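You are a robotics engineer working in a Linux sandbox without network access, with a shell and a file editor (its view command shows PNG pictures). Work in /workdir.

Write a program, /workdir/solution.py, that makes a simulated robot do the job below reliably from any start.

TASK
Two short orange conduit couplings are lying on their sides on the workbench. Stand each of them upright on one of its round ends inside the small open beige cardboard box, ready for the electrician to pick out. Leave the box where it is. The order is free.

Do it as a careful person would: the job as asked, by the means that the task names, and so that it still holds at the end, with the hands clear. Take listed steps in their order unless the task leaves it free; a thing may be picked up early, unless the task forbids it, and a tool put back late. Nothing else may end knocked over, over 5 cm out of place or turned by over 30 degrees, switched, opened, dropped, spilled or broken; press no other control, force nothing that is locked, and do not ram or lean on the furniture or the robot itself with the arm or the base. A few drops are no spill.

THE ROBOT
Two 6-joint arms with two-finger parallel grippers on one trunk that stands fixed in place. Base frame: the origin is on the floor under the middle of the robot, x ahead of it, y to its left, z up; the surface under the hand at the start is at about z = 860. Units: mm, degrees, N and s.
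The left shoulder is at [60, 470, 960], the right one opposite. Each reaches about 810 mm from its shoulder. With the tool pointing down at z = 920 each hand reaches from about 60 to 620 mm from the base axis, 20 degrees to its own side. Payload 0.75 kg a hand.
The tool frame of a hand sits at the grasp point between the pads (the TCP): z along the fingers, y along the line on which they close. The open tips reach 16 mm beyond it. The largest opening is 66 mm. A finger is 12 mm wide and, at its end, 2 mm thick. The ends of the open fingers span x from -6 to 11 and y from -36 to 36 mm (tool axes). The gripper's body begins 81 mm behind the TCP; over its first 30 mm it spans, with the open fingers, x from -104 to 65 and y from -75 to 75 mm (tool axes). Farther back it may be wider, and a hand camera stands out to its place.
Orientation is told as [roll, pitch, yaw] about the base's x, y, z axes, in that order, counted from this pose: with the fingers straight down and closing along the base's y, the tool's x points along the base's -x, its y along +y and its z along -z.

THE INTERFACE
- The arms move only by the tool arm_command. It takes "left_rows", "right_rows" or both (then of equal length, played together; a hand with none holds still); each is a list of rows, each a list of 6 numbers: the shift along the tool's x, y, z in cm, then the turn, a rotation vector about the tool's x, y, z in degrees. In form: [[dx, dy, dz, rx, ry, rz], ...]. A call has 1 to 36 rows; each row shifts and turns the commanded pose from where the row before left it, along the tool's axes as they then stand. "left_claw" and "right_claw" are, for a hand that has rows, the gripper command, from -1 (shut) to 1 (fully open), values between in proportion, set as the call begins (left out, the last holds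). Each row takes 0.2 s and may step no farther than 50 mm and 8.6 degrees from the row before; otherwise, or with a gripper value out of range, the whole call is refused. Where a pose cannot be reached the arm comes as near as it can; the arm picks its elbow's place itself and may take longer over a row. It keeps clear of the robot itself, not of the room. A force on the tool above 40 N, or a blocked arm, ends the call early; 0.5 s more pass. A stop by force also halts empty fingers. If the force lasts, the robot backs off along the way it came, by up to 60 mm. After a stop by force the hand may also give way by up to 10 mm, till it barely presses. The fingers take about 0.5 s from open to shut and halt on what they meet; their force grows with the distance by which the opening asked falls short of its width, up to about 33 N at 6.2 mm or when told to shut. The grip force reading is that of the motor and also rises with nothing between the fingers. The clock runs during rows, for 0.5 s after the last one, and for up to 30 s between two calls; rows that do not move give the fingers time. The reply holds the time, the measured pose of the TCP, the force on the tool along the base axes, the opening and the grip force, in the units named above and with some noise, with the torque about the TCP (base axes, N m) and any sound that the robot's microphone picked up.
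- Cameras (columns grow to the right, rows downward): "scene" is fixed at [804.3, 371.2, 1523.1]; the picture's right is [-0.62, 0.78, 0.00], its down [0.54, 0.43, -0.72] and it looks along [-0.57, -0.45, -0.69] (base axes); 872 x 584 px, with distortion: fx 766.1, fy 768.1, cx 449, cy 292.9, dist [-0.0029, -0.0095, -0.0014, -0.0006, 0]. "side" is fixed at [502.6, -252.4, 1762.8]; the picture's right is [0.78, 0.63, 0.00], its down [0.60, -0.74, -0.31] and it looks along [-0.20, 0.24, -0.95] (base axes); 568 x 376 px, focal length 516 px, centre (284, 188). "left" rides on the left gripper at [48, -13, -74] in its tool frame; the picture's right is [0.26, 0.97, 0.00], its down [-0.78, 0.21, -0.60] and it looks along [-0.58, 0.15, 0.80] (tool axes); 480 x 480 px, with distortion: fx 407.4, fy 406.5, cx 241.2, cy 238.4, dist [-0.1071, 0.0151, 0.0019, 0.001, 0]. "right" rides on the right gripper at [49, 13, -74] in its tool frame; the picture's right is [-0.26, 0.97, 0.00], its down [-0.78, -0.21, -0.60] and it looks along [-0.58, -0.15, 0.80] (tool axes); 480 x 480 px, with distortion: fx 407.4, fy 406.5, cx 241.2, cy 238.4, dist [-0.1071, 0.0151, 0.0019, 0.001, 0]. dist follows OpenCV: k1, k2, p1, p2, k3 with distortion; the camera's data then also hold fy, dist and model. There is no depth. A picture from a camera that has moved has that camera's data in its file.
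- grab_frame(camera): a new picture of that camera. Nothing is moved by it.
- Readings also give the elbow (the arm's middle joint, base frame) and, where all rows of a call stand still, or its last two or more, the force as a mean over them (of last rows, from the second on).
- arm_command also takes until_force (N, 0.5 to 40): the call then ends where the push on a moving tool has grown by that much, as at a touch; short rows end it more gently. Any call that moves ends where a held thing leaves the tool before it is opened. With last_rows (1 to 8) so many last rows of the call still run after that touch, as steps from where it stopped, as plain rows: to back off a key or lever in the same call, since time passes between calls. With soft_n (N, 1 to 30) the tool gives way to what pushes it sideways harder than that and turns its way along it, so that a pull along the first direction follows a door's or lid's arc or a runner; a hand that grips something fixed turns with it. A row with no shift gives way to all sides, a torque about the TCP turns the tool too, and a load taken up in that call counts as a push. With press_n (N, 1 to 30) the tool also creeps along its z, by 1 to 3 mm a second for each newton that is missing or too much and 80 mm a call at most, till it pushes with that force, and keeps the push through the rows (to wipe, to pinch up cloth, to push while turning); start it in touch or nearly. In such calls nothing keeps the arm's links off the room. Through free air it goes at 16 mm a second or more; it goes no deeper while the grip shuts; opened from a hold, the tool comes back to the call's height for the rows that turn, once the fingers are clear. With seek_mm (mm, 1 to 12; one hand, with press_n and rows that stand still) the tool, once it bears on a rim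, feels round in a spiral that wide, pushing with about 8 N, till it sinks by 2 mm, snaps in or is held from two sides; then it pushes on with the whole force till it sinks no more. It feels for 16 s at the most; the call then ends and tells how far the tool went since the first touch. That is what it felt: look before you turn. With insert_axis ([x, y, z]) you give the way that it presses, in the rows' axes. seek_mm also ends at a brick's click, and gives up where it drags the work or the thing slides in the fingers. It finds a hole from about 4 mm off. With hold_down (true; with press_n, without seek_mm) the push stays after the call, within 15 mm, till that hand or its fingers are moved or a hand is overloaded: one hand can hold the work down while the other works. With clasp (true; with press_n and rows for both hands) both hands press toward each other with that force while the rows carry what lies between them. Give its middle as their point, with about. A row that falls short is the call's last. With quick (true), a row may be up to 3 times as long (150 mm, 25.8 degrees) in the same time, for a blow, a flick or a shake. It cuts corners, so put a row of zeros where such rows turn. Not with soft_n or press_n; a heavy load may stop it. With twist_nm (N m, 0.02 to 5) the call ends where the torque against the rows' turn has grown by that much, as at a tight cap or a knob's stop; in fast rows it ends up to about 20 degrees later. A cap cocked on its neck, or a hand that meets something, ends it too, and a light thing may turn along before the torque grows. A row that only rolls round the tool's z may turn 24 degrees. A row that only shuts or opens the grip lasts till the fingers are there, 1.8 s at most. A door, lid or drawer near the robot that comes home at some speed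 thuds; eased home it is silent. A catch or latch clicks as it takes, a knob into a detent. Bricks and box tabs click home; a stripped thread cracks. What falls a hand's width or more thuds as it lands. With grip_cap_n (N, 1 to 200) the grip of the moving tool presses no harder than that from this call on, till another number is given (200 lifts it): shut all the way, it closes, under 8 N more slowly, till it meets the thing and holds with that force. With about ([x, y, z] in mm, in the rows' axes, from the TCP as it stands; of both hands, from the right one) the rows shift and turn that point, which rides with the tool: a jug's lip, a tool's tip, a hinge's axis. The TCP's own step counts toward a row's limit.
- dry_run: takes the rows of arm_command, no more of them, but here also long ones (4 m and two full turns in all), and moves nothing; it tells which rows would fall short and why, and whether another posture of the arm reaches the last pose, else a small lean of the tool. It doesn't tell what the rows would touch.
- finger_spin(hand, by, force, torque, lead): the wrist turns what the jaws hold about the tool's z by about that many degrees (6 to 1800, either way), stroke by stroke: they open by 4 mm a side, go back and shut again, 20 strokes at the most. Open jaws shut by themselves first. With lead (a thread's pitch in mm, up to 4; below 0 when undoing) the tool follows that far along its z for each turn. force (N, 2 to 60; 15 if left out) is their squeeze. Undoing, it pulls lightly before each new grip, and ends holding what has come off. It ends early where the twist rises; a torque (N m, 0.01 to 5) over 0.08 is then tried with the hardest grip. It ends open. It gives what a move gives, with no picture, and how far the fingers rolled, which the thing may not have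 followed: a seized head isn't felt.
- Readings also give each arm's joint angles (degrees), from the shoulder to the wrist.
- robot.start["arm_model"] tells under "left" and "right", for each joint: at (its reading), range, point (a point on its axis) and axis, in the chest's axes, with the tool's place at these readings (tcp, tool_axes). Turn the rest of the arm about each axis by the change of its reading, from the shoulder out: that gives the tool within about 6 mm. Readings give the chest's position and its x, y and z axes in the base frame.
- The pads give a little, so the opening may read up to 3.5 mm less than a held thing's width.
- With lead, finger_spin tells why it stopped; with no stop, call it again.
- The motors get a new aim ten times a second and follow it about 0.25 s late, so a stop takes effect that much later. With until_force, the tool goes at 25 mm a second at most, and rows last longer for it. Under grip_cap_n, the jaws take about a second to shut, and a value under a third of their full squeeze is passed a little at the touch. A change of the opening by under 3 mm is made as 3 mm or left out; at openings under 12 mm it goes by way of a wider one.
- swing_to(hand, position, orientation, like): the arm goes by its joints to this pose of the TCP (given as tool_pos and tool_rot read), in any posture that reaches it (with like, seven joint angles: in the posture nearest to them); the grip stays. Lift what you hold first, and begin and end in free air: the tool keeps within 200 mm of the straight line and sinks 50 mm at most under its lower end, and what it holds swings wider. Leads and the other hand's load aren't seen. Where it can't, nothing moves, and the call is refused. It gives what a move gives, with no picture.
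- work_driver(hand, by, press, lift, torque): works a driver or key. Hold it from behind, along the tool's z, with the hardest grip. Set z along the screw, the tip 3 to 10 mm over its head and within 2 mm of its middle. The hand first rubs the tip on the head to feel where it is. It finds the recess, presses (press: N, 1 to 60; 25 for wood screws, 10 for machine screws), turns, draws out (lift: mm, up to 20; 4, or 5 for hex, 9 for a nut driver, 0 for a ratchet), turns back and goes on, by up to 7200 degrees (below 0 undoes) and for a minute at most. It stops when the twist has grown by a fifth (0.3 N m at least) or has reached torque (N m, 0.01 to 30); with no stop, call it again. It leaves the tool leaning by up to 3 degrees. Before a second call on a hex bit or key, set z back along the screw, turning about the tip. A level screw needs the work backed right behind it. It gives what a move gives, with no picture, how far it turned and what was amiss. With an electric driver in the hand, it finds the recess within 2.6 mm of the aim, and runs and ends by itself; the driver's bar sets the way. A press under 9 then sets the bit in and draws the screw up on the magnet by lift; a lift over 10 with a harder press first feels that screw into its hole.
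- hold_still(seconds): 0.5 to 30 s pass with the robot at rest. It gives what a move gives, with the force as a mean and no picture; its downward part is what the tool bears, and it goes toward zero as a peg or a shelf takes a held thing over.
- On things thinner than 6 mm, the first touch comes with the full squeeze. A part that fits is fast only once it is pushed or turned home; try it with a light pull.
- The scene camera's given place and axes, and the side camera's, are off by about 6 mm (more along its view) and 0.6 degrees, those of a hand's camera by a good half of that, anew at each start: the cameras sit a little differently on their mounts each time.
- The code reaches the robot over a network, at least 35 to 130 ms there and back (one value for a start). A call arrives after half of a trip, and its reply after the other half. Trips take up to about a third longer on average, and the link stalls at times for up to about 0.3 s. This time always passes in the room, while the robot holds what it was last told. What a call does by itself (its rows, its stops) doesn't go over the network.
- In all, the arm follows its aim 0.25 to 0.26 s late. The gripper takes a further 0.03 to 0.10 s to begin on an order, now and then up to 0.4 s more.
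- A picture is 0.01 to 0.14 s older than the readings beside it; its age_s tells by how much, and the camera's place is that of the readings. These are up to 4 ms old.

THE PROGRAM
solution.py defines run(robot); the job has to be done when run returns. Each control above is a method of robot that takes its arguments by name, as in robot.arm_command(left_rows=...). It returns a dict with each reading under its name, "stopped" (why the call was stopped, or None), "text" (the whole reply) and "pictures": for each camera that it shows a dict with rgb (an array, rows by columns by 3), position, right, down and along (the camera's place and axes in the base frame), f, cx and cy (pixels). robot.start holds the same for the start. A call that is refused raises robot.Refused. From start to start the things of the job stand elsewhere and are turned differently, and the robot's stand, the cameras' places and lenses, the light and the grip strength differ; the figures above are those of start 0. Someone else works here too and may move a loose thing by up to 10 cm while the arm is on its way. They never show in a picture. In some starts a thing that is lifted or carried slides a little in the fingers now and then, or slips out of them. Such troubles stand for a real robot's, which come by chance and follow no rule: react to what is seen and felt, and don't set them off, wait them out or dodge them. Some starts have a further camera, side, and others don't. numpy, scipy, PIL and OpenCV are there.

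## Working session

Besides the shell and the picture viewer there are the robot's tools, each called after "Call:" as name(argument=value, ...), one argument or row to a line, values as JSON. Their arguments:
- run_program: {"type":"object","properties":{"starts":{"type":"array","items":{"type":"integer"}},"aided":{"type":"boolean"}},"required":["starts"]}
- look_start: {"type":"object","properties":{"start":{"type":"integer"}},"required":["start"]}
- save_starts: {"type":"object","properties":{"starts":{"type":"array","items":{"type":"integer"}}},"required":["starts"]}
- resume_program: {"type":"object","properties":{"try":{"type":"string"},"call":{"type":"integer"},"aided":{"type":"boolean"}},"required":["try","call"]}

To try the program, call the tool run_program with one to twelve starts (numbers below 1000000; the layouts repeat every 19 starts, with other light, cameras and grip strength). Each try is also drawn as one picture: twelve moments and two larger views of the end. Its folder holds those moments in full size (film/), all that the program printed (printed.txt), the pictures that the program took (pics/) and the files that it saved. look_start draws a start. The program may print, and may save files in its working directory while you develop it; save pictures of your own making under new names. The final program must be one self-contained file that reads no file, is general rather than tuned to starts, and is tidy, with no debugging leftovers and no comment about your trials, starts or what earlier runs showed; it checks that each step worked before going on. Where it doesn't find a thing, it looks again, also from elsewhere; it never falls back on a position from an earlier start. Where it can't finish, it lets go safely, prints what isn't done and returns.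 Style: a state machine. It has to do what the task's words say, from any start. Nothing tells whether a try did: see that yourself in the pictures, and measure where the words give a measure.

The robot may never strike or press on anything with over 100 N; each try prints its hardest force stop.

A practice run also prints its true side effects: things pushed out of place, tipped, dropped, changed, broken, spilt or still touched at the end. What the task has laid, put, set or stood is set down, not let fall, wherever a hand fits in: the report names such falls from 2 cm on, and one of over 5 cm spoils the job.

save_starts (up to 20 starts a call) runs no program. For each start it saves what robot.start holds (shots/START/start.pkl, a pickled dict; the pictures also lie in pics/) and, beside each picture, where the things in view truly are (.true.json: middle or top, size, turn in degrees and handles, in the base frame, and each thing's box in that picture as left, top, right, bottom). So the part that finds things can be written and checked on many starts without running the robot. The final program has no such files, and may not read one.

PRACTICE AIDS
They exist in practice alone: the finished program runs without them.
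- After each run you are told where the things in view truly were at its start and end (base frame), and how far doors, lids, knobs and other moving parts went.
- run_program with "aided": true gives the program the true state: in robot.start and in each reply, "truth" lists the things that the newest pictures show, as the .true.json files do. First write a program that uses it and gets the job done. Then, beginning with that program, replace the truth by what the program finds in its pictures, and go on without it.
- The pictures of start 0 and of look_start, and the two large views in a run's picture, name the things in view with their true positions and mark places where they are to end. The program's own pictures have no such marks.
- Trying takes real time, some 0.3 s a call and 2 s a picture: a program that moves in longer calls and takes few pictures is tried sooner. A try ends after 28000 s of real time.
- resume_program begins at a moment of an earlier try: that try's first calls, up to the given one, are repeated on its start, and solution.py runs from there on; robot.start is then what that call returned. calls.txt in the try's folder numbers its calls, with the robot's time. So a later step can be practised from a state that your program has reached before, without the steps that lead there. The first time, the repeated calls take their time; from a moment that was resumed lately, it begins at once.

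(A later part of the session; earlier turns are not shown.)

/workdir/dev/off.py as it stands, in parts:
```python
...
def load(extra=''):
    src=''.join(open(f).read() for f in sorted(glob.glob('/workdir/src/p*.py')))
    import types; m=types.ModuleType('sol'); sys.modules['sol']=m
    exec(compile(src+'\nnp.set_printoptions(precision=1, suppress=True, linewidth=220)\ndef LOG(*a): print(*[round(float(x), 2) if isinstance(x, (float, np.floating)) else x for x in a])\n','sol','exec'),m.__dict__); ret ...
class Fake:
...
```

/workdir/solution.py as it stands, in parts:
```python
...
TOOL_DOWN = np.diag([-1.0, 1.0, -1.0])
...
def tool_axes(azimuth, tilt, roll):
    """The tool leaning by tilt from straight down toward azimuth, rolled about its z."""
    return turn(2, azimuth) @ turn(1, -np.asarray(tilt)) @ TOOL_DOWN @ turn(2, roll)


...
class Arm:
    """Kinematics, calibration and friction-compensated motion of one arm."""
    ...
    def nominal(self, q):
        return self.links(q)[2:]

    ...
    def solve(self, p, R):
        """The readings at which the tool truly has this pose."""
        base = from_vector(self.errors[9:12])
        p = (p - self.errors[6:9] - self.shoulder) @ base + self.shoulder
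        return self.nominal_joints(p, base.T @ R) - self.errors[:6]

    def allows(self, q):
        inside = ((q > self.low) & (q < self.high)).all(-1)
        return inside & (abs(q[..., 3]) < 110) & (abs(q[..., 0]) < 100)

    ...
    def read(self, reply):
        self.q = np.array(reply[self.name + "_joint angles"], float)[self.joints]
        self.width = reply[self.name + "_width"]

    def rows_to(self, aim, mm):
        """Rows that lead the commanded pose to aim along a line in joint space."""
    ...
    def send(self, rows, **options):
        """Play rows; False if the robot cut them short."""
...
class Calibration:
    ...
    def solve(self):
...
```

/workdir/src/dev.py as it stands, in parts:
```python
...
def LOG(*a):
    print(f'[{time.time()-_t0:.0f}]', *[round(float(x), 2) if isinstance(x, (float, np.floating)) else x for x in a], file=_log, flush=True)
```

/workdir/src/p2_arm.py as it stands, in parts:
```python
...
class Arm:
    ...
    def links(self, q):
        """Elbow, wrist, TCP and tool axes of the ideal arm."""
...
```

```bash
cd /workdir; cat src/p3_view.py src/p4_things.py src/dev.py dev/off.py dev/e3.py
```

```text
# -------------------------------------------------------------------- cameras

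class View:
    """A picture with the lens and pose of its camera."""

    def __init__(self, picture, arm=None):
        self.rgb = np.asarray(picture["rgb"])
        self.focal = np.array([picture["f"], picture.get("fy", picture["f"])], float)
        self.centre = np.array([picture["cx"], picture["cy"]], float)
        self.dist = np.array(picture.get("dist", np.zeros(5)), float)
        u, _, v = np.linalg.svd(np.array([picture[k] for k in ("right", "down", "along")]).T)
        self.t, self.R = np.array(picture["position"], float), u @ v
        self.told = self.t, self.R
        self.arm = arm
        self.q = arm.joints_of_view(self) if arm else None
        self.log = np.log(cv2.GaussianBlur(self.rgb.astype(np.float32), (0, 0), 0.7) + 6)
        self.grey = self.log.mean(2)
        self.wood, self.orange = self.colours()

    def place(self, error=None):
        """Put the camera where the calibration says it is."""
        if self.arm:
            self.t, self.R = self.arm.camera(*self.arm.pose(self.q))
        else:
            self.t, self.R = self.told[0] + error[:3], from_vector(error[3:]) @ self.told[1]

    def project(self, points):
        """Pixels of points; far outside the picture for those not in front of it."""
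        c = (points - self.t) @ self.R
        depth = np.maximum(c[..., 2], 1e-3)
        x, y = c[..., 0] / depth, c[..., 1] / depth
        r = np.minimum(x * x + y * y, 2.0)
        k1, k2, p1, p2, k3 = self.dist
        gain = 1 + r * (k1 + r * (k2 + r * k3))
        near = r < 2.0
        u = x * gain + near * (2 * p1 * x * y + p2 * (r + 2 * x * x))
        v = y * gain + near * (2 * p2 * x * y + p1 * (r + 2 * y * y))
        return np.clip(np.stack([u, v], -1) * self.focal + self.centre, -9999, 9999)

    def rays(self, pixels):
        """Lines of sight in the camera's own axes."""
        flat = ((np.asarray(pixels, float) - self.centre) / self.focal).reshape(-1, 1, 2)
        flat = cv2.undistortPoints(flat, np.eye(3), self.dist).reshape(-1, 2)
        return np.column_stack([flat, np.ones(len(flat))])

    def on_level(self, pixels, z):
        d = self.rays(pixels) @ self.R.T
        return self.t + d * ((z - self.t[2]) / np.minimum(d[:, 2], -1e-3))[:, None]

    def sample(self, image, points, outside=0):
        """Values of an image at a two-dimensional array of points in the room."""
        pixels = self.project(points).astype(np.float32)
        return cv2.remap(image.astype(np.float32), pixels, None, cv2.INTER_LINEAR,
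                         borderValue=(outside,) * 3)

    def colours(self):
        """Masks of wood or cardboard and of orange, judged against the bench's own hue."""
        red = self.log[..., 0] - self.log[..., 1]
        yellow = self.log[..., 1] - self.log[..., 2]
        warm = (red > 0.02) & (red < 0.5) & (yellow > 0.17) & (yellow < 0.65) & (self.grey > 4.2)
        hue = (np.median(red[warm]), np.median(yellow[warm])) if warm.sum() > 2000 else (0.2, 0.33)
        red, yellow = red - hue[0], yellow - hue[1]
        self.redness = red
        wood = (abs(red) < 0.13) & (yellow > -0.15) & (yellow < 0.33) & (self.grey > 3.4)
        return wood, (red > 0.27) & (yellow > -0.1)


class Grid:
    """Square cells over the bench; rows run along x and columns along y."""

    def __init__(self, step, area=BENCH_AREA):
        self.step, self.origin = step, np.array([area[0], area[2]])
        self.x, self.y = np.meshgrid(np.arange(area[0], area[1], step),
                                     np.arange(area[2], area[3], step), indexing="ij")

    def points(self, z):
        return np.stack([self.x, self.y, np.full(self.x.shape, float(z))], -1)

    def place(self, cells):
        return self.origin + self.step * np.asarray(cells)


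# ---------------------------------------------------------------- calibration

def grain_features(view):
    """Distinct spots of wood grain: places on the bench, descriptors, lines of sight."""
    grid = Grid(0.8)
    points = grid.points(BENCH_Z)
    reach = norm(points - view.t)
    usable = (view.sample(view.wood, points) > 0.9) & (view.t[2] - BENCH_Z > 0.38 * reach)
    usable = cv2.erode(usable.astype(np.uint8), np.ones((11, 11)))
    if usable.sum() < 3000:
        return None
    left, top, width, height = cv2.boundingRect(usable)
    window = np.s_[top:top + height, left:left + width]
    grey = view.sample(view.grey, points[window])
    grain = cv2.GaussianBlur(grey, (0, 0), 0.8) - cv2.GaussianBlur(grey, (0, 0), 7)
    grain = np.clip(128 + 900 * grain, 0, 255).astype(np.uint8)
    detector = cv2.SIFT_create(contrastThreshold=0.02, enable_precise_upscale=True)
    keys = sorted(detector.detect(grain, usable[window]), key=lambda k: -k.response)[:1500]
    keys = list({key.pt: key for key in keys}.values())
    if len(keys) < 20:
        return None
    for key in keys:
        key.angle = 0
    keys, descriptors = detector.compute(grain, keys)
    xy = grid.place(np.array([key.pt[::-1] for key in keys]) + (top, left))
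    spots = np.column_stack([xy, np.full(len(xy), BENCH_Z)])
    return xy, descriptors, view.rays(view.project(spots))


def match_grain(first, second):
    """Lines of sight to the same spots of the bench in two views."""
    pairs = [(a.queryIdx, a.trainIdx)
             for a, b in cv2.BFMatcher().knnMatch(first[1], second[1], k=2)
             if a.distance < 0.8 * b.distance]
    pairs = np.array(pairs, int).reshape(-1, 2)
    pairs = pairs[norm(first[0][pairs[:, 0]] - second[0][pairs[:, 1]]) < 90]
    if len(pairs) < 12:
        return None
    _, good = cv2.findHomography(first[0][pairs[:, 0]], second[0][pairs[:, 1]], cv2.RANSAC, 1.2)
    if good is None or good.sum() < 12:
        return None
    pairs = pairs[good.ravel() > 0]
    pairs = pairs[::len(pairs) // 30 + 1]
    return first[2][pairs[:, 0]], second[2][pairs[:, 1]]


class Calibration:
    """Finds the errors of arms and cameras that make all views of the bench agree."""

    ARM_SPREAD = np.array([1.2, 0.6, 0.6, 2.5, 2.5, 2.5] + [2.0] * 3 + [0.4] * 3
                          + [2.5] * 3 + [0.3] * 3)
    SCENE_SPREAD = np.array([8.0] * 3 + [0.8] * 3)

    def __init__(self, arms):
        self.arms = arms
        self.scene_error = np.zeros(6)
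        self.views, self.features, self.matches = [], [], []
        self.agreeing = np.zeros(0, int)

    def add(self, view):
        features = grain_features(view)
        for i, other in enumerate(self.features):
            rays = features and other and match_grain(features, other)
            if rays:
                self.matches.append((len(self.views), i) + rays)
        self.views.append(view)
        self.features.append(features)

    def adopt(self, x):
        for i, arm in enumerate(self.arms):
            arm.errors = x[18 * i:18 * i + 18].copy()
        self.scene_error = x[-6:].copy()
        for view in self.views:
            view.place(self.scene_error)

    def solve(self):
        self.agreeing = np.zeros(len(self.views), int)
        if not self.matches:
            return
        i, j = (np.concatenate([[m[k]] * len(m[2]) for m in self.matches]) for k in (0, 1))
        a, b = (np.vstack([m[k] for m in self.matches]) for k in (2, 3))
        spread = np.concatenate([self.ARM_SPREAD] * len(self.arms) + [self.SCENE_SPREAD])

        def misses(x):
            self.adopt(x)
            t, R = np.array([v.t for v in self.views]), np.array([v.R for v in self.views])
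            d = apply(R[i], a)
            spots = t[i] + d * ((BENCH_Z - t[i, 2]) / d[:, 2])[:, None]
            seen = apply(transposed(R[j]), spots - t[j])
            return (seen[:, :2] / seen[:, 2:] - b[:, :2]) * 400

        x = np.concatenate([arm.errors for arm in self.arms] + [self.scene_error])
        for scale in (30.0, 5.0, 1.5, 0.7, 0.7):
            weight = 1 / np.sqrt(1 + (norm(misses(x))[:, None] / scale) ** 2)
            x = least_squares(lambda x: np.append(misses(x) * weight, x / spread), x,
                              x_scale=spread, method="lm", max_nfev=3 * len(x)).x
        good = norm(misses(x)) < 1.5
        self.agreeing = np.bincount(np.append(i[good], j[good]), minlength=len(self.views))
        LOG('calib', len(good), good.mean(), np.median(norm(misses(x))), self.agreeing, *[a.errors for a in self.arms], self.scene_error)  #DEV

    def trusted_views(self, arm=None):
        return [view for view, count in zip(self.views, self.agreeing)
                if count >= 25 and (arm is None or view.arm is arm)]


# --------------------------------------------------------------------- things

@dataclass
class Box:
    xy: np.ndarray
    yaw: float

    def local(self, points):
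        return (points - np.append(self.xy, BENCH_Z)) @ turn(2, self.yaw)

    def world(self, points):
        return points @ turn(2, self.yaw).T + np.append(self.xy, BENCH_Z)

    def corners(self, half, height):
        signs = np.array([[1, 1], [-1, 1], [-1, -1], [1, -1]])
        return self.world(np.column_stack([signs * half, np.full(4, height)]))

    def contains(self, point):
        return bool((abs(self.local(point)[:2]) < BOX_INNER).all())

    def distance(self, points):
        """Distance from points to the walls."""
        local = self.local(points)
        over = abs(local[..., :2]) - BOX_INNER - BOX_WALL / 2
        ring = norm(np.maximum(over, 0)) + np.minimum(over.max(-1), 0)
        return solid_distance(abs(ring) - BOX_WALL / 2, local[..., 2] - BOX_SIZE[2])

    def hides(self, eye, points):
        """Whether a wall stands between the eye and each point."""
        eye, end = self.local(eye), self.local(points)
        rise = np.maximum(BOX_SIZE[2] - end[:, 2:], 0) / np.maximum(eye[2] - end[:, 2:], 1e-3)
        start, way = end[:, :2], (eye - end)[:, :2] * np.minimum(rise, 1)
        within = (abs(start) < BOX_INNER).all(1) & (abs(start + way) < BOX_INNER).all(1)
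        way = np.where(abs(way) < 1e-6, 1e-6, way)
        cuts = (np.array([-1, 1])[:, None, None] * (BOX_INNER + BOX_WALL) - start) / way
        crosses = np.maximum(cuts.min(0).max(1), 0) < np.minimum(cuts.max(0).min(1), 1)
        return crosses & ~within & (end[:, 2] < BOX_SIZE[2])


@dataclass
class Coupling:
    centre: np.ndarray
    axis: np.ndarray

    @property
    def upright(self):
        return abs(self.axis[2]) > 0.97

    def rims(self, count=24, radius=RADIUS):
        """Points round both ends."""
        u = np.cross(self.axis, np.eye(3)[np.argmin(abs(self.axis))])
        u /= norm(u)
        angle = np.arange(count)[:, None] * 2 * np.pi / count
        ring = radius * (np.cos(angle) * u + np.sin(angle) * np.cross(self.axis, u))
        return self.centre + np.vstack([ring - self.axis * LENGTH / 2,
                                        ring + self.axis * LENGTH / 2])

    def distance(self, points):
        along = (points - self.centre) @ self.axis
        across = norm(points - self.centre - along[..., None] * self.axis)
        return solid_distance(across - RADIUS, abs(along) - LENGTH / 2)

    def moved(self, p, R):
        return Coupling(p + R @ self.centre, R @ self.axis)

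    def seen_from(self, p, R):
        return Coupling((self.centre - p) @ R, self.axis @ R)


def solid_distance(a, b):
    """Distance to the solid in which both of two signed distances are negative."""
    return np.hypot(np.maximum(a, 0), np.maximum(b, 0)) + np.minimum(np.maximum(a, b), 0)


def lying(x, y, yaw, level=BENCH_Z):
    return Coupling(np.array([x, y, level + RADIUS]), turn(2, yaw)[:, 0])


def standing(x, y, level=BENCH_Z):
    return Coupling(np.array([x, y, level + LENGTH / 2]), UP)


# ------------------------------------------------------------ finding the box

def search_box(views, area=BENCH_AREA):
    """The place where the box's light rim round its darker inside shows best."""
    grid = Grid(1.5, area)
    points = grid.points(RIM_Z)
    slopes, seen = np.zeros(grid.x.shape + (2,), np.float32), np.zeros(grid.x.shape, np.float32)
    for view in views:
        grey = cv2.GaussianBlur(view.sample(view.grey, points), (0, 0), 0.7)
        card = cv2.erode((view.sample(view.wood, points) > 0.5).astype(np.uint8), np.ones((3, 3)))
        slope = np.stack(np.gradient(grey), -1)
        slopes += slope * (card / np.hypot(norm(slope), 0.05))[..., None]
        seen += card
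    slopes /= np.maximum(seen, 1 + 0.15 * (len(views) - 1))[..., None]
    half = BOX_INNER / grid.step
    best = (-1.0, None)
    for yaw in np.arange(0, 180, 4.0):
        axes = turn(2, yaw)[:2, :2].T
        sides = []
        for k in (0, 1):
            across = (slopes @ axes[k]).astype(np.float32)
            for sign in (-1, 1):
                line = (sign * half[k] * axes[k]
                        + np.linspace(-0.92, 0.92, 14)[:, None] * half[1 - k] * axes[1 - k])
                sides.append(sign * shifted_mean(across, np.rint(line).astype(int)))
        score = rim_score(np.array(sides))
        cell = np.unravel_index(score.argmax(), score.shape)
        if score[cell] > best[0]:
            best = (score[cell], Box(grid.place(cell), yaw))
    return best[1]


def shifted_mean(image, shifts):
    pad = abs(shifts).max()
    padded, (rows, columns) = np.pad(image, pad), image.shape
    return sum(padded[i:i + rows, j:j + columns] for i, j in shifts + pad) / len(shifts)


def rim_score(sides):
    return 0.6 * sides.mean(0) + 0.4 * sides.min(0)


def rim_edges(box, views):
    """For each side, how strongly the rim's inner edge shows, and how much of it is in view."""
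    along = np.linspace(-0.9, 0.9, 20)
    normals = np.array([[1, 0], [-1, 0], [0, 1], [0, -1]])[:, None]
    edge = (normals + along[:, None] * normals[..., ::-1]) * BOX_INNER
    strength, count = np.zeros(4), np.zeros(4)
    for view in views:
        grey, card = [], 1
        for offset in (-1.2, 1.2):
            points = box.world(np.dstack([edge + offset * normals, np.full((4, 20), BOX_SIZE[2])]))
            grey.append(view.sample(view.grey, points))
            card = card * view.sample(view.wood, points)
        rise = grey[1] - grey[0]
        strength += (card * rise / np.hypot(rise, 0.25)).sum(1)
        count += card.sum(1)
    return strength / np.maximum(count, 8 * len(views)), count / (20 * len(views))


def refine_box(box, views):
    """The best fit near this one, and how strongly its rim shows."""
    def cost(x):
        return -rim_edges(Box(x[:2], x[2]), views)[0].mean()

    start = np.append(box.xy, box.yaw)
    starts = start + np.column_stack(combinations([-2, 0, 2], [-2, 0, 2], [-2, 0, 2]))
    start = min(starts, key=cost)
    fit = minimize(cost, start, method="Nelder-Mead",
                   options={"initial_simplex": start + np.vstack([np.zeros(3), np.eye(3)]),
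                            "xatol": 0.05, "fatol": 1e-3})
    return Box(fit.x[:2], fit.x[2]), -fit.fun


import pickle, time
np.set_printoptions(precision=1, suppress=True, linewidth=220)
_log = open('log.txt', 'w')
_t0 = time.time()
def LOG(*a):
    print(f'[{time.time()-_t0:.0f}]', *[round(float(x), 2) if isinstance(x, (float, np.floating)) else x for x in a], file=_log, flush=True)
import sys, glob, os, pickle, json
def load(extra=''):
    src=''.join(open(f).read() for f in sorted(glob.glob('/workdir/src/p*.py')))
    import types; m=types.ModuleType('sol'); sys.modules['sol']=m
    exec(compile(src+'\nnp.set_printoptions(precision=1, suppress=True, linewidth=220)\ndef LOG(*a): print(*[round(float(x), 2) if isinstance(x, (float, np.floating)) else x for x in a])\n','sol','exec'),m.__dict__); return m
class Fake:
    def __init__(s,n): s.start=pickle.load(open(f'/workdir/shots/{n}/start.pkl','rb'))
def truth(n):
    th={}
    for f in glob.glob(f'/workdir/shots/{n}/pics/*.true.json'):
        for t in json.load(open(f))['things']: th[(t['name'],tuple(t['centre']))]=t
    return list(th.values())
def viewpoint(arm, target, dists, cost, zmin=980):
    az, tilt, roll, dist = combinations(heading(target - arm.shoulder) + np.arange(-60, 61, 15), np.arange(0, 61, 10), np.arange(-180, 180, 15), dists)
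    R = tool_axes(az, tilt, roll); d = R @ arm.mount[1][:, 2]
    p = target - d * dist[:, None] - R @ arm.mount[0]
    q = arm.solve(p, R)
    ok = arm.allows(q) & (d[:, 2] < -0.6) & (p[:, 2] > zmin) & ((p + R @ [-104, 0, -81])[:, 2] > zmin)
    c = np.where(ok, cost(q, d, dist), np.inf)
    return q[c.argmin()] if ok.any() else None

def run(robot):
    arms = [Arm(robot, 'left'), Arm(robot, 'right')]; L, Rr = arms
    C = Calibration(arms); C.add(View(robot.start['pictures']['scene']))
    box = np.array([t for t in robot.start['truth'] if 'open box' in t['name']][0]['centre']) + [50, 0, -25]
    park = np.array([20, -35, 115, 0, 95, 0.])
    Rr.follow([park])
    for a in arms[::-1] if 0 else arms:
        for q3, q5, dd in [(0, 140, 300), (-35, 90, 230), (35, 30, 300), (-30, -30, 230), (35, -90, 300), (-20, -140, 230)]:
            q = viewpoint(a, box, [dd - 30, dd, dd + 30], lambda q, d, s: abs(q[:, 3] - q3) + .5 * abs(q[:, 5] - q5) + 40 * d[:, 2] + abs(s - dd) * .2)
            a.follow([q]); C.add(a.look())
        a.follow([park])
    C.solve()
    out = []
    # accuracy tests
    for p, o in [([420, 60, 1000], (-50, 10, 0)), ([520, 20, 980], (-50, 40, 0)), ([400, 100, 980], (-20, 45, 150)), ([330, 150, 1000], (-50, 0, 60))]:
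        p = np.array(p, float); R = tool_axes(*o)
        L.follow([L.solve(p + [0, 0, 0], R)]); LOG('above', L.lag); L.settle(p, R)
        L.slide(p - [0, 0, 40], R); LOG('down'); L.settle(p - [0, 0, 40], R)
        L.slide(p, R); LOG('up', L.pose()[0] - p)
    L.open_to(30)
    p = np.array([330, -20, 990.])
    for tilt, rolls in ((62, [-165, -135, -90, -45, 0, 45, 90, 135]),):
        for roll in rolls:
            R = tool_axes(-75, tilt, roll); q = L.solve(p, R)
            if not L.allows(q): LOG('skip', roll, q); continue
            L.follow([q])
            for back, dist in ((15, [170]), (90, [260])):
                tgt = p - R[:, 2] * back
                qq = viewpoint(Rr, tgt, dist, lambda q, d, s: 60 * abs(d @ R[:, 2]) + abs(q - Rr.q).max(1) * .1 + 50 * d[:, 2], zmin=1080)
                if qq is None: LOG('none', roll, back); continue
                Rr.follow([qq]); v = Rr.look()
                out.append(dict(rgb=v.rgb, t=v.t, R=v.R, pose=L.pose(), width=L.width))
    Rr.follow([park]); L.follow([L.solve(np.array([400, 120, 1000.]), tool_axes(-50, 30, 160))])
    own = []
    for w in (66, 40, 26, 10, 0):
        L.open_to(w); v = L.look(); own.append(dict(rgb=v.rgb, t=v.t, R=v.R, pose=L.pose(), width=L.width))
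    pickle.dump(dict(out=out, own=own), open('out.pkl', 'wb'))
```

View /workdir/start0/pics/000_scene.png

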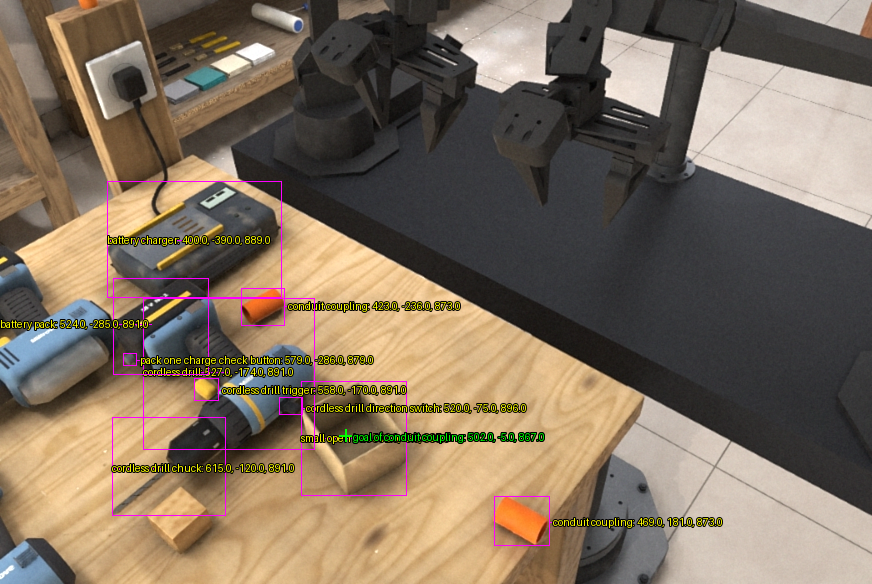

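```bash
cd /workdir; ls runs/006_start16 runs/005_start9; cat runs/006_start16/log.txt | cut -c1-200 | head -70; cat dev/mont.py; python3 -c "
import pickle; s=pickle.load(open('shots/0/start.pkl','rb')); print(s.keys()); print(s['arm_model']['left'])"
```

```text
runs/005_start9:
calls.txt
film
film.png
log.txt
out.pkl
pics
printed.txt
solution.py

runs/006_start16:
calls.txt
film
film.png
log.txt
pics
printed.txt
solution.py
[4] [0. 0. 0.] pos [-1.5 -2.2 -4.9] rot [-0.   0.8  0.3] lag [-0.4 -0.3 -0.1  0.3 -0.4 -0.7]
[5] [0. 1. 0.] pos [-1.2 -0.4 -6. ] rot [0.1 0.9 0.2] lag [-0.3 -0.4 -0.1  0.4 -0.4 -0.6]
[6] [0. 2. 0.] pos [-1.1  1.4 -5.9] rot [0.2 0.9 0.2] lag [-0.2 -0.4 -0.1  0.5 -0.4 -0.6]
[7] [0. 3. 0.] pos [-1.5  2.1 -6.6] rot [0.2 0.9 0.2] lag [-0.2 -0.4 -0.2  0.5 -0.3 -0.5]
[8] [0. 4. 0.] pos [-1.6  3.4 -6.9] rot [0.2 0.9 0.2] lag [-0.2 -0.4 -0.2  0.4 -0.3 -0.6]
[9] [0. 5. 0.] pos [-1.7  4.3 -6.8] rot [0.1 0.9 0.2] lag [-0.2 -0.4 -0.2  0.4 -0.3 -0.5]
[10] [0. 6. 0.] pos [-1.5  5.2 -6.6] rot [0.1 0.9 0.2] lag [-0.2 -0.5 -0.2  0.4 -0.3 -0.6]
[11] [0. 5. 0.] pos [-1.5  5.2 -6.7] rot [0.1 0.9 0.2] lag [-0.1 -0.5 -0.2  0.3 -0.3 -0.4]
[11] [0. 4. 0.] pos [-1.5  5.2 -6.6] rot [0.1 0.9 0.2] lag [ 0.  -0.4 -0.2  0.2 -0.3 -0.3]
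[12] [0. 3. 0.] pos [-1.5  5.1 -6.6] rot [0.1 0.9 0.2] lag [ 0.2 -0.4 -0.2  0.2 -0.3 -0.1]
[13] [0. 2. 0.] pos [-1.5  5.1 -6.6] rot [0.1 0.9 0.2] lag [ 0.3 -0.4 -0.2  0.1 -0.3  0. ]
[14] [0. 1. 0.] pos [-1.5  3.8 -6.8] rot [0.1 0.9 0.2] lag [ 0.2 -0.4 -0.2  0.1 -0.3 -0. ]
[15] [0. 0. 0.] pos [-1.6  2.3 -6.7] rot [0.1 0.9 0.2] lag [ 0.2 -0.4 -0.2  0.1 -0.3 -0. ]
[16] [ 0. -1.  0.] pos [-1.8  1.4 -6.9] rot [0.1 0.9 0.2] lag [ 0.1 -0.4 -0.2  0.1 -0.3 -0.1]
[17] [ 0. -2.  0.] pos [-1.5  0.2 -6.8] rot [0.2 0.9 0.3] lag [ 0.2 -0.4 -0.2  0.3 -0.3 -0.1]
[18] [ 0. -2. -3.] pos [-0.9  0.1 -6.8] rot [0.1 0.8 0.3] lag [ 0.2 -0.4  0.2  0.3 -0.6 -0.1]
[19] [ 0. -2. -6.] pos [-0.8 -0.2 -9.5] rot [0.1 0.8 0.3] lag [ 0.1 -0.4  0.3  0.3 -0.6 -0.2]
[20] [ 0. -2. -9.] pos [ -1.3  -0.4 -12.6] rot [0.1 0.7 0.3] lag [ 0.1 -0.3  0.   0.3 -0.6 -0.2]
[21] [  0.  -2. -12.] pos [ -0.9  -0.4 -15. ] rot [0.1 0.7 0.2] lag [ 0.1 -0.3  0.1  0.3 -0.6 -0.2]
[22] [  0.  -2. -15.] pos [ -0.6  -0.5 -18.9] rot [0.1 0.8 0.2] lag [ 0.1 -0.5  0.3  0.3 -0.6 -0.2]
[23] [  0.  -2. -18.] pos [ -1.8  -0.5 -23.1] rot [0.2 0.9 0.3] lag [ 0.1 -0.4 -0.2  0.2 -0.4 -0.2]
[24] [  0.  -2. -21.] pos [ -1.2  -0.1 -25.1] rot [0.1 0.8 0.2] lag [ 0.1 -0.4 -0.   0.2 -0.5 -0.2]
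[24] [  0.  -2. -24.] pos [ -2.2  -0.4 -28.4] rot [0.2 0.9 0.3] lag [ 0.1 -0.3 -0.3  0.3 -0.5 -0.3]
[25] [  0.  -2. -27.] pos [ -1.5  -0.3 -30.6] rot [0.1 0.8 0.3] lag [ 0.1 -0.3 -0.   0.3 -0.6 -0.3]
[26] [  0.  -2. -27.] pos [ -1.5  -0.3 -30.7] rot [0.1 0.8 0.3] lag [ 0.1 -0.3 -0.   0.3 -0.6 -0.3]
[27] [  0.  -2. -27.] pos [ -1.5  -0.3 -30.7] rot [0.1 0.8 0.3] lag [ 0.1 -0.3 -0.   0.3 -0.6 -0.3]
[28] [  0.  -2. -28.] pos [ -1.8  -0.2 -31.6] rot [0.1 0.8 0.3] lag [ 0.1 -0.2 -0.   0.3 -0.5 -0.3]
[29] [  0.  -2. -29.] pos [ -1.6  -0.6 -33.7] rot [0.2 0.9 0.3] lag [ 0.1 -0.4  0.   0.3 -0.5 -0.3]
[30] [  0.  -2. -30.] pos [ -1.6  -0.4 -34.8] rot [0.2 0.9 0.3] lag [ 0.1 -0.4  0.   0.3 -0.6 -0.3]
[31] [  0.  -2. -31.] pos [ -1.3  -1.  -35.8] rot [0.1 0.8 0.3] lag [-0.  -0.4  0.   0.3 -0.4 -0.4]
[32] [  0.  -2. -32.] pos [ -1.3  -1.  -35.8] rot [0.1 0.8 0.3] lag [-0.  -0.3  0.1  0.3 -0.5 -0.4]
[33] [  1.  -2. -32.] pos [ -1.1  -1.  -37.6] rot [0.2 0.9 0.3] lag [-0.  -0.3 -0.2  0.3 -0.4 -0.4]
[33] [  2.  -2. -32.] pos [ -1.4  -1.  -40.4] rot [0.1 1.2 0.2] lag [-0.  -0.4 -0.6  0.3 -0.3 -0.4]
[34] [  3.  -2. -32.] pos [ -0.7  -1.  -41.6] rot [0.1 1.2 0.2] lag [-0.  -0.4 -0.7  0.3 -0.1 -0.4]
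[35] [  4.  -2. -32.] pos [  0.1  -0.8 -41.7] rot [0.1 1.2 0.2] lag [-0.  -0.5 -0.8  0.3 -0.1 -0.4]
[36] [  5.  -2. -32.] pos [  1.5  -1.1 -41.9] rot [0.1 1.2 0.2] lag [-0.  -0.5 -0.9  0.3 -0.1 -0.4]
[37] [ 5. -2.  8.] pos [  2.4  -0.5 -18.6] rot [0.2 2.9 0.4] lag [-0.  -2.2 -0.7  0.5 -0.1 -0.5]
[39] [ 5. -2.  8.] pos [  2.4  -0.5 -18.2] rot [0.2 2.9 0.4] lag [-0.  -2.2 -0.7  0.5 -0.1 -0.5]
[41] [  5.  -2. -32.] pos [  4.9  -1.4 -36.3] rot [0.1 0.8 0.3] lag [-0.  -0.6  0.4  0.4 -0.7 -0.5]
[42] [  5.  -2. -32.] pos [  4.9  -1.4 -36.6] rot [0.1 0.8 0.3] lag [-0.  -0.6  0.3  0.4 -0.6 -0.5]
[43] [ 5. -2.  8.] pos [  2.4  -1.2 -20.5] rot [0.2 3.  0.4] lag [-0.  -2.3 -0.9  0.5  0.1 -0.5]
[45] [ 5. -2.  8.] pos [  2.6  -1.2 -20.2] rot [0.2 3.  0.4] lag [-0.  -2.3 -0.9  0.5  0.1 -0.5]
[47] [  5.  -2. -32.] pos [  4.4  -1.5 -37.4] rot [0.1 0.8 0.3] lag [-0.  -0.7  0.2  0.3 -0.5 -0.4]
[48] [  5.  -2. -32.] pos [  4.4  -1.5 -37.6] rot [0.1 0.8 0.3] lag [-0.  -0.7  0.2  0.3 -0.4 -0.4]
[50] [ 5. -2.  8.] pos [  2.2  -1.2 -20.7] rot [0.1 3.1 0.3] lag [-0.  -2.3 -0.8  0.4 -0.  -0.3]
[51] [ 5. -2.  8.] pos [  2.2  -1.2 -20.7] rot [0.1 3.1 0.3] lag [-0.  -2.3 -0.8  0.4 -0.1 -0.3]
[53] [  5.  -2. -32.] pos [  4.4  -1.6 -36.9] rot [0.2 0.9 0.2] lag [-0.  -0.7  0.4  0.3 -0.7 -0.3]
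[54] [  5.  -2. -32.] pos [  4.3  -1.5 -37.2] rot [0.2 0.9 0.2] lag [-0.  -0.7  0.3  0.3 -0.7 -0.3]
import sys, cv2, numpy as np, glob, os
def mont(files,out,w=320,cols=4):
    ims=[]
    for f in files:
        i=cv2.imread(f) if isinstance(f,str) else f
        k=w/max(i.shape[:2]); i=cv2.resize(i,None,fx=k,fy=k,interpolation=cv2.INTER_AREA if k<1 else cv2.INTER_CUBIC)
        if isinstance(f,str): cv2.putText(i,os.path.basename(f)[:-4],(4,16),0,.5,(0,255,0),1)
        ims.append(i)
    h=max(i.shape[0] for i in ims)
    ims=[cv2.copyMakeBorder(i,0,h-i.shape[0],0,w-i.shape[1],0) for i in ims]
    while len(ims)%cols: ims.append(ims[0]*0)
    cv2.imwrite(out,np.vstack([np.hstack(ims[k:k+cols]) for k in range(0,len(ims),cols)]))
if __name__=='__main__':
    mont(sys.argv[3:],'/workdir/pics/m.png',int(sys.argv[1]),int(sys.argv[2]))
dict_keys(['stopped', 'text', 'clock', 'left_tool_pos', 'left_tool_rot', 'left_contact_force', 'left_torque', 'left_width', 'left_finger_force', 'left_joint angles', 'left_elbow', 'right_tool_pos', 'right_tool_rot', 'right_contact_force', 'right_torque', 'right_width', 'right_finger_force', 'right_joint angles', 'right_elbow', 'chest position', 'chest axes', 'pictures', 'arm_model'])
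{'at': [60.22, 15.87, 0.0, 62.17, 0.02, 102.91, 60.11], 'range': [[-175.0, 175.0], [-104.0, 70.0], [0.0, 0.0], [2.0, 178.0], [-175.0, 175.0], [-105.0, 126.0], [-175.0, 175.0]], 'point': [[60.0, 470.0, -48.1], [60.0, 470.0, 0.0], [60.0, 470.0, 0.0], [129.2, 349.1, 272.3], [226.4, 179.3, 313.7], [275.0, 94.4, 334.4], [274.1, 95.9, 229.7]], 'axis': [[0.0, 0.0, -1.0], [0.8679, 0.4967, 0.0], [0.0, 0.0, 0.0], [0.8679, 0.4967, 0.0], [-0.486, 0.8491, -0.2072], [0.8679, 0.4967, -0.0004], [0.0086, -0.0142, 0.9999]], 'slides': [False, False, False, False, False, False, False], 'tcp': [273.3, 97.2, 134.7], 'tool_axes': [[-1.0, 0.0011, 0.0078], [0.0012, 0.9999, 0.0142], [-0.0078, 0.0142, -0.9999]]}
```

```bash
cd /workdir; cat > dev/e5.py <<'EOF'
def rpy(R):
    return Rotation.from_matrix(R @ TOOL_DOWN.T).as_euler('xyz', degrees=True)

def run(robot):
    arms = [Arm(robot, 'left'), Arm(robot, 'right')]
    rng = np.random.default_rng(1)
    data = []
    park = np.array([20, -35, 115, 0, 95, 0.])
    def resync(a):
        p, R = a.nominal(a.q); q0 = a.q
        r = robot.swing_to(hand=a.name, position=p.tolist(), orientation=rpy(R).tolist(), like=np.insert(a.q, 2, 0).tolist())
        a.read(r); a.aim = q0.copy()
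        LOG('resync', a.name, r['clock'], np.round(a.q - q0, 2).tolist(), r['text'][:200].replace('\n', ' | '))
    def go(a, qs, kind):
        q0, aim0 = a.q, a.aim
        rows = []
        for q in qs:
            prev = a.aim
            rows += a.rows_to(q, a.ROW_MM)
        ok = a.send(rows + [[0.] * 6])
        data.append(dict(arm=a.name, q0=q0, aim0=aim0, prev=prev, aim=a.aim, q=a.q, ok=ok, kind=kind))
        if not ok: resync(a)
    for a in arms:
        LOG(a.name, rpy(a.nominal(a.q)[1]), robot.start[a.name + '_tool_rot'])
        resync(a)
        go(a, [np.append(a.q[0], park[1:]), park], 'park')
    for a in arms:
        n = 0
        while n < 14:
            r, h = rng.uniform(380, 720), rng.uniform(22, 65)
            p = a.shoulder + [r * np.cos(np.radians(h)), -a.side * r * np.sin(np.radians(h)), 50]
            R = tool_axes(-a.side * h + rng.uniform(-50, 50), rng.uniform(0, 50), rng.choice([0, 170, -170, 90, -90]))
            q = a.solve(p, R); qh = a.solve(p + [0, 0, 50], R)
            if not (a.allows(q) and a.allows(qh)): continue
            n += 1
            go(a, [qh], 'far')
            go(a, [q], 'down')
            d = np.array([1.2, 3, 2.5, 2, 2, 2]) * rng.choice([-1, 1], 6); d[1] = -abs(d[1]); d[2] = abs(d[2])
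            go(a, [q + d], 'a'); go(a, [q], 'b'); go(a, [qh], 'up')
            if n == 7: resync(a)
        go(a, [park], 'park')
    pickle.dump(data, open('fr.pkl', 'wb'))
EOF
cat src/p*.py src/dev.py dev/e5.py > solution.py
```

```text
(no output)
```

Call:
run_program(
  starts=[2,12,5],
  aided=true,
)

```text
start 2: the program ran to its end; ended at 275 s after 154 calls; force stops 0; side effects: none; picture: runs/007_start2/film.png
truly, at the start (base frame, mm): conduit coupling middle [602.0, -209.0, 873.0], turned 45.0 degrees; small open box middle [532.0, 61.0, 885.0], turned 164.0 degrees; conduit coupling middle [656.0, 166.0, 873.0], turned 51.0 degrees
truly, at the end (base frame, mm): conduit coupling middle [602.0, -209.0, 873.0], turned 45.0 degrees; small open box middle [532.0, 61.0, 885.0], turned 164.0 degrees; conduit coupling middle [656.0, 166.0, 873.0], turned 51.0 degrees
truly, parts that move: cordless drill direction switch turns from 0 (shut) to 40 (open) degrees: 0 at the start, 0 to 0 on the way, 0 at the end; cordless drill chuck turns from 0 (shut) to 360 (open) degrees: 0 at the start, 0 to 0 on the way, 0 at the end; impact driver direction switch turns from 0 (shut) to 40 (open) degrees: 0 at the start, 0 to 0 on the way, 0 at the end; cordless drill trigger slides from 0 (shut) to 7 (open) mm: -0 at the start, -0 to -0 on the way, -0 at the end; impact driver chuck turns from 0 (shut) to 360 (open) degrees: 0 at the start, 0 to 0 on the way, 0 at the end; impact driver trigger slides from 0 (shut) to 7 (open) mm: -0 at the start, -0 to -0 on the way, -0 at the end; brad nailer trigger slides from 0 (shut) to 7 (open) mm: -0 at the start, -0 to -0 on the way, -0 at the end

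start 12: the program ran to its end; ended at 279 s after 154 calls; force stops 0; side effects: none; picture: runs/007_start12/film.png
truly, at the start (base frame, mm): conduit coupling middle [602.0, 52.0, 873.0], turned 98.0 degrees; small open box middle [429.0, 198.0, 885.0], turned 115.0 degrees; conduit coupling middle [591.0, 237.0, 873.0], turned 158.0 degrees; battery charger plug middle [425.0, -538.0, 1020.0], turned -180.0 degrees; battery charger cord middle [448.0, -492.0, 894.0]; battery charger middle [500.0, -340.0, 889.0], turned -180.0 degrees; cordless drill direction switch middle [620.0, -25.0, 896.0], turned to 0.0 degrees (shut 0.0, open 40.0)
truly, at the end (base frame, mm): conduit coupling middle [602.0, 52.0, 873.0], turned 98.0 degrees; small open box middle [429.0, 198.0, 885.0], turned 115.0 degrees; conduit coupling middle [591.0, 237.0, 873.0], turned 158.0 degrees; battery charger plug middle [425.0, -538.0, 1020.0], turned -180.0 degrees; battery charger cord middle [448.0, -492.0, 894.0]; battery charger middle [500.0, -340.0, 889.0], turned -180.0 degrees
truly, parts that move: cordless drill direction switch turns from 0 (shut) to 40 (open) degrees: 0 at the start, 0 to 0 on the way, 0 at the end; cordless drill trigger slides from 0 (shut) to 7 (open) mm: -0 at the start, -0 to -0 on the way, -0 at the end; cordless drill chuck turns from 0 (shut) to 360 (open) degrees: 0 at the start, 0 to 0 on the way, 0 at the end; impact driver direction switch turns from 0 (shut) to 40 (open) degrees: 0 at the start, 0 to 0 on the way, 0 at the end; brad nailer trigger slides from 0 (shut) to 7 (open) mm: -0 at the start, -0 to -0 on the way, -0 at the end; nailer safety nose slides from 0 (shut) to 6 (open) mm: -0 at the start, -0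 to -0 on the way, -0 at the end; glue stick slides from 0 (shut) to 50 (open) mm: 0 at the start, 0 to 0 on the way, 0 at the end

start 5: the program ran to its end; ended at 284 s after 154 calls; force stops 0; side effects: none; picture: runs/007_start5/film.png
truly, at the start (base frame, mm): conduit coupling middle [377.0, -86.0, 873.0], turned -89.0 degrees; small open box middle [380.0, 36.0, 885.0], turned -160.0 degrees; conduit coupling middle [500.0, 153.0, 873.0], turned -105.0 degrees; cordless drill direction switch middle [520.0, -75.0, 896.0], turned to 0.0 degrees (shut 0.0, open 40.0); cordless drill middle [527.0, -174.0, 891.0], turned 0.0 degrees; cordless drill trigger middle [558.0, -170.0, 891.0], slid to -0.0 (shut 0.0, open 7.0); battery charger middle [400.0, -390.0, 889.0], turned -180.0 degrees; battery pack middle [524.0, -285.0, 891.0], turned 0.0 degrees; cordless drill chuck middle [615.0, -120.0, 891.0], turned to 0.0 degrees (shut 0.0, open 360.0)
truly, at the end (base frame, mm): conduit coupling middle [377.0, -86.0, 873.0], turned -89.0 degrees; small open box middle [380.0, 36.0, 885.0], turned -160.0 degrees; conduit coupling middle [500.0, 153.0, 873.0], turned -105.0 degrees; battery charger middle [400.0, -390.0, 889.0], turned -180.0 degrees; battery charger cord middle [348.0, -542.0, 894.0]; battery pack middle [524.0, -285.0, 891.0], turned 0.0 degrees; cordless drill middle [527.0, -174.0, 891.0], turned 0.0 degrees; cordless drill trigger middle [558.0, -170.0, 891.0], slid to -0.0 (shut 0.0, open 7.0); brad nailer middle [650.0, -419.0, 891.0], turned 0.0 degrees; battery pack middle [624.0, -515.0, 891.0], turned 0.0 degrees
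truly, parts that move: cordless drill direction switch turns from 0 (shut) to 40 (open) degrees: 0 at the start, 0 to 0 on the way, 0 at the end; cordless drill trigger slides from 0 (shut) to 7 (open) mm: -0 at the start, -0 to -0 on the way, -0 at the end; cordless drill chuck turns from 0 (shut) to 360 (open) degrees: 0 at the start, 0 to 0 on the way, 0 at the end; impact driver direction switch turns from 0 (shut) to 40 (open) degrees: 0 at the start, 0 to 0 on the way, 0 at the end; brad nailer trigger slides from 0 (shut) to 7 (open) mm: -0 at the start, -0 to -0 on the way, -0 at the end; nailer safety nose slides from 0 (shut) to 6 (open) mm: -0 at the start, -0 to -0 on the way, -0 at the end; impact driver trigger slides from 0 (shut) to 7 (open) mm: -0 at the start, -0 to -0 on the way, -0 at the end; glue stick slides from 0 (shut) to 50 (open) mm: 0 at the start, 0 to 0 on the way, 0 at the end
```

```bash
cd /workdir; cut -c1-260 runs/007_start2/log.txt; grep -h resync runs/007_start12/log.txt runs/007_start5/log.txt| cut -c1-90; cat > dev/fr.py <<'EOF'
import sys; sys.path.insert(0,'dev')
from off import *
m=load(); np=m.np
np.set_printoptions(precision=2)
for n in (2,12,5):
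    D=pickle.load(open(f'runs/007_start{n}/fr.pkl','rb'))
    for name in ('left','right'):
        A=m.Arm(Fake(n),name)
        d=[x for x in D if x['arm']==name and x['ok']]
        q=np.array([x['q'] for x in d]); e=np.array([x['aim']-x['q'] for x in d]); dq=np.array([x['q']-x['q0'] for x in d])
        s=np.sign(dq)
        el,wr,tcp,R=A.links(q)
        h=np.stack([np.cos(np.radians(q[:,0]*A.sign[0])),np.sin(np.radians(q[:,0]*A.sign[0])),0*q[:,0]],1)
        lev=lambda P,O:((P-O)*h).sum(1)/500
        hand=(wr+tcp)/2
        out=[]
        for j in range(6):
            k=abs(dq[:,j])>0.5
            g={1:lev(hand,A.shoulder),2:lev(hand,el),4:lev(hand,wr)}.get(j,0*q[:,0])
            X=np.stack([np.ones(len(q)),s[:,j],g,g*s[:,j]],1)[k]
            c=np.linalg.lstsq(X,e[k,j],rcond=None)[0]; r=e[k,j]-X@c
            c0=np.linalg.lstsq(X[:,:2],e[k,j],rcond=None)[0]; r0=e[k,j]-X[:,:2]@c0
            print(n,name,j,k.sum(),c,'%.2f'%r.std(),'|',c0,'%.2f'%r0.std())
EOF
python3 dev/fr.py
```

```text
[0] left [ 0.7  0.4 -0.1] [0.7, 0.3, -0.1]
[1] resync left 0.8 [0.1, 0.2, 0.0, 0.0, 0.0, 0.0] clock: 0.8 | left_tool_pos: [264.3, 119.7, 1094.3] | left_tool_rot: [0.9, 0.4, -0.1] | left_contact_force: [0.3, -1.4, 4.1] | left_torque: [-0.02, -0.04, 0.0] | left_width: 65.9 | left_finger_force: 0.1 | left
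[6] right [1.3 1.6 0. ] [1.3, 1.5, -0.1]
[7] resync right 5.0 [0.0, 0.1, 0.0, 0.0, 0.0, 0.0] clock: 5.0 | left_tool_pos: [239.6, 405.1, 1089.2] | left_tool_rot: [0.1, -4.3, -20.0] | left_contact_force: [5.8, -1.0, 3.0] | left_torque: [-0.16, -0.22, -0.05] | left_width: 65.9 | left_finger_force: 0.1 |
[120] resync left 95.5 [0.0, 0.1, 0.0, -0.1, 0.0, 0.1] clock: 95.5 | left_tool_pos: [326.6, 90.8, 1038.8] | left_tool_rot: [9.9, 38.2, 110.2] | left_contact_force: [0.0, -0.4, 4.8] | left_torque: [-0.14, -0.05, 0.11] | left_width: 65.9 | left_finger_force: 0.0
[254] resync right 201.2 [0.0, 0.1, 0.0, 0.1, 0.0, 0.0] clock: 201.2 | left_tool_pos: [240.3, 403.2, 1090.4] | left_tool_rot: [-0.2, -4.3, -20.0] | left_contact_force: [8.7, -4.8, 5.9] | left_torque: [-0.2, -0.38, 0.05] | left_width: 65.9 | left_finger_force: 
[1] resync left 0.8 [0.0, 0.0, 0.1, 0.0, -0.1, 0.0] clock: 0.8 | left_tool_pos: [356.7, 26
[5] resync right 3.9 [0.0, 0.0, 0.0, 0.0, 0.0, -0.1] clock: 3.9 | left_tool_pos: [241.1, 4
[119] resync left 95.1 [0.0, 0.0, -0.2, -0.2, 0.2, 0.0] clock: 95.1 | left_tool_pos: [326.
[256] resync right 204.2 [-0.1, 0.1, 0.0, 0.1, 0.1, -0.1] clock: 204.2 | left_tool_pos: [2
[1] resync left 0.8 [0.0, 0.0, 0.0, 0.0, 0.0, -0.1] clock: 0.8 | left_tool_pos: [300.0, 18
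[6] resync right 4.7 [0.0, 0.1, 0.0, 0.0, -0.1, 0.0] clock: 4.7 | left_tool_pos: [237.9, 4
[125] resync left 97.5 [0.0, 0.0, 0.0, 0.0, 0.1, -0.1] clock: 97.5 | left_tool_pos: [327.3
[266] resync right 208.3 [0.0, 0.2, 0.0, 0.1, 0.1, 0.0] clock: 208.3 | left_tool_pos: [240
2 left 0 44 [-0.02  0.14  0.    0.  ] 0.10 | [-0.02  0.14] 0.10
2 left 1 54 [ 0.35  0.3  -1.65  0.78] 0.15 | [-1.04  0.89] 0.32
2 left 2 72 [-0.65 -1.02  0.3   2.26] 0.24 | [-0.45  0.47] 0.24
2 left 3 61 [0.07 0.16 0.   0.  ] 0.19 | [0.07 0.16] 0.19
2 left 4 72 [ 0.12  0.17 -1.7   1.39] 0.21 | [-0.01  0.28] 0.22
2 left 5 67 [0.01 0.2  0.   0.  ] 0.20 | [0.01 0.2 ] 0.20
2 right 0 44 [-0.04  0.1   0.    0.  ] 0.11 | [-0.04  0.1 ] 0.11
2 right 1 46 [ 0.2  -0.1  -1.57  1.27] 0.17 | [-1.12  0.94] 0.40
2 right 2 71 [-0.35  0.78 -0.16 -0.32] 0.29 | [-0.46  0.58] 0.29
2 right 3 55 [-0.03  0.15  0.    0.  ] 0.30 | [-0.03  0.15] 0.30
2 right 4 72 [ 0.04  0.28 -1.11  0.43] 0.25 | [-0.03  0.31] 0.26
2 right 5 60 [0.03 0.26 0.   0.  ] 0.27 | [0.03 0.26] 0.27
12 left 0 43 [-0.05  0.09  0.    0.  ] 0.16 | [-0.05  0.09] 0.16
12 left 1 45 [ 0.21  0.38 -1.62  0.83] 0.16 | [-1.12  1.01] 0.34
12 left 2 72 [ 1.06  1.19 -2.12 -1.08] 0.30 | [-0.34  0.48] 0.31
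12 left 3 61 [0.1  0.16 0.   0.  ] 0.23 | [0.1  0.16] 0.23
12 left 4 72 [-0.28  0.17  2.94  0.91] 0.22 | [-0.07  0.22] 0.24
12 left 5 68 [-0.06  0.16  0.    0.  ] 0.26 | [-0.06  0.16] 0.26
12 right 0 44 [-0.05  0.16  0.    0.  ] 0.10 | [-0.05  0.16] 0.10
12 right 1 47 [ 0.18  0.06 -1.64  1.12] 0.18 | [-1.19  0.97] 0.39
12 right 2 70 [ 0.14  0.74 -0.74 -0.34] 0.32 | [-0.35  0.52] 0.32
12 right 3 57 [0.02 0.18 0.   0.  ] 0.24 | [0.02 0.18] 0.24
12 right 4 72 [ 0.08  0.27 -2.13  0.02] 0.24 | [-0.06  0.28] 0.26
12 right 5 64 [0.   0.24 0.   0.  ] 0.26 | [0.   0.24] 0.26
5 left 0 44 [0.05 0.18 0.   0.  ] 0.22 | [0.05 0.18] 0.22
5 left 1 48 [ 0.38  0.08 -1.84  1.11] 0.23 | [-1.13  0.94] 0.42
5 left 2 71 [ 0.85 -0.42 -1.78  1.3 ] 0.34 | [-0.33  0.44] 0.34
5 left 3 61 [0.05 0.09 0.   0.  ] 0.21 | [0.05 0.09] 0.21
5 left 4 72 [-0.05  0.21 -0.47  0.88] 0.28 | [-0.08  0.27] 0.28
5 left 5 68 [0.03 0.16 0.   0.  ] 0.32 | [0.03 0.16] 0.32
5 right 0 42 [0.03 0.18 0.   0.  ] 0.22 | [0.03 0.18] 0.22
5 right 1 45 [ 0.51  0.37 -2.03  0.75] 0.23 | [-1.23  0.95] 0.44
5 right 2 72 [ 0.38 -1.45 -0.87  2.85] 0.46 | [-0.2   0.42] 0.48
5 right 3 56 [-0.07  0.15  0.    0.  ] 0.27 | [-0.07  0.15] 0.27
5 right 4 72 [-0.18  0.22 -0.22  0.44] 0.30 | [-0.19  0.25] 0.30
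5 right 5 63 [0.07 0.21 0.   0.  ] 0.37 | [0.07 0.21] 0.37
```

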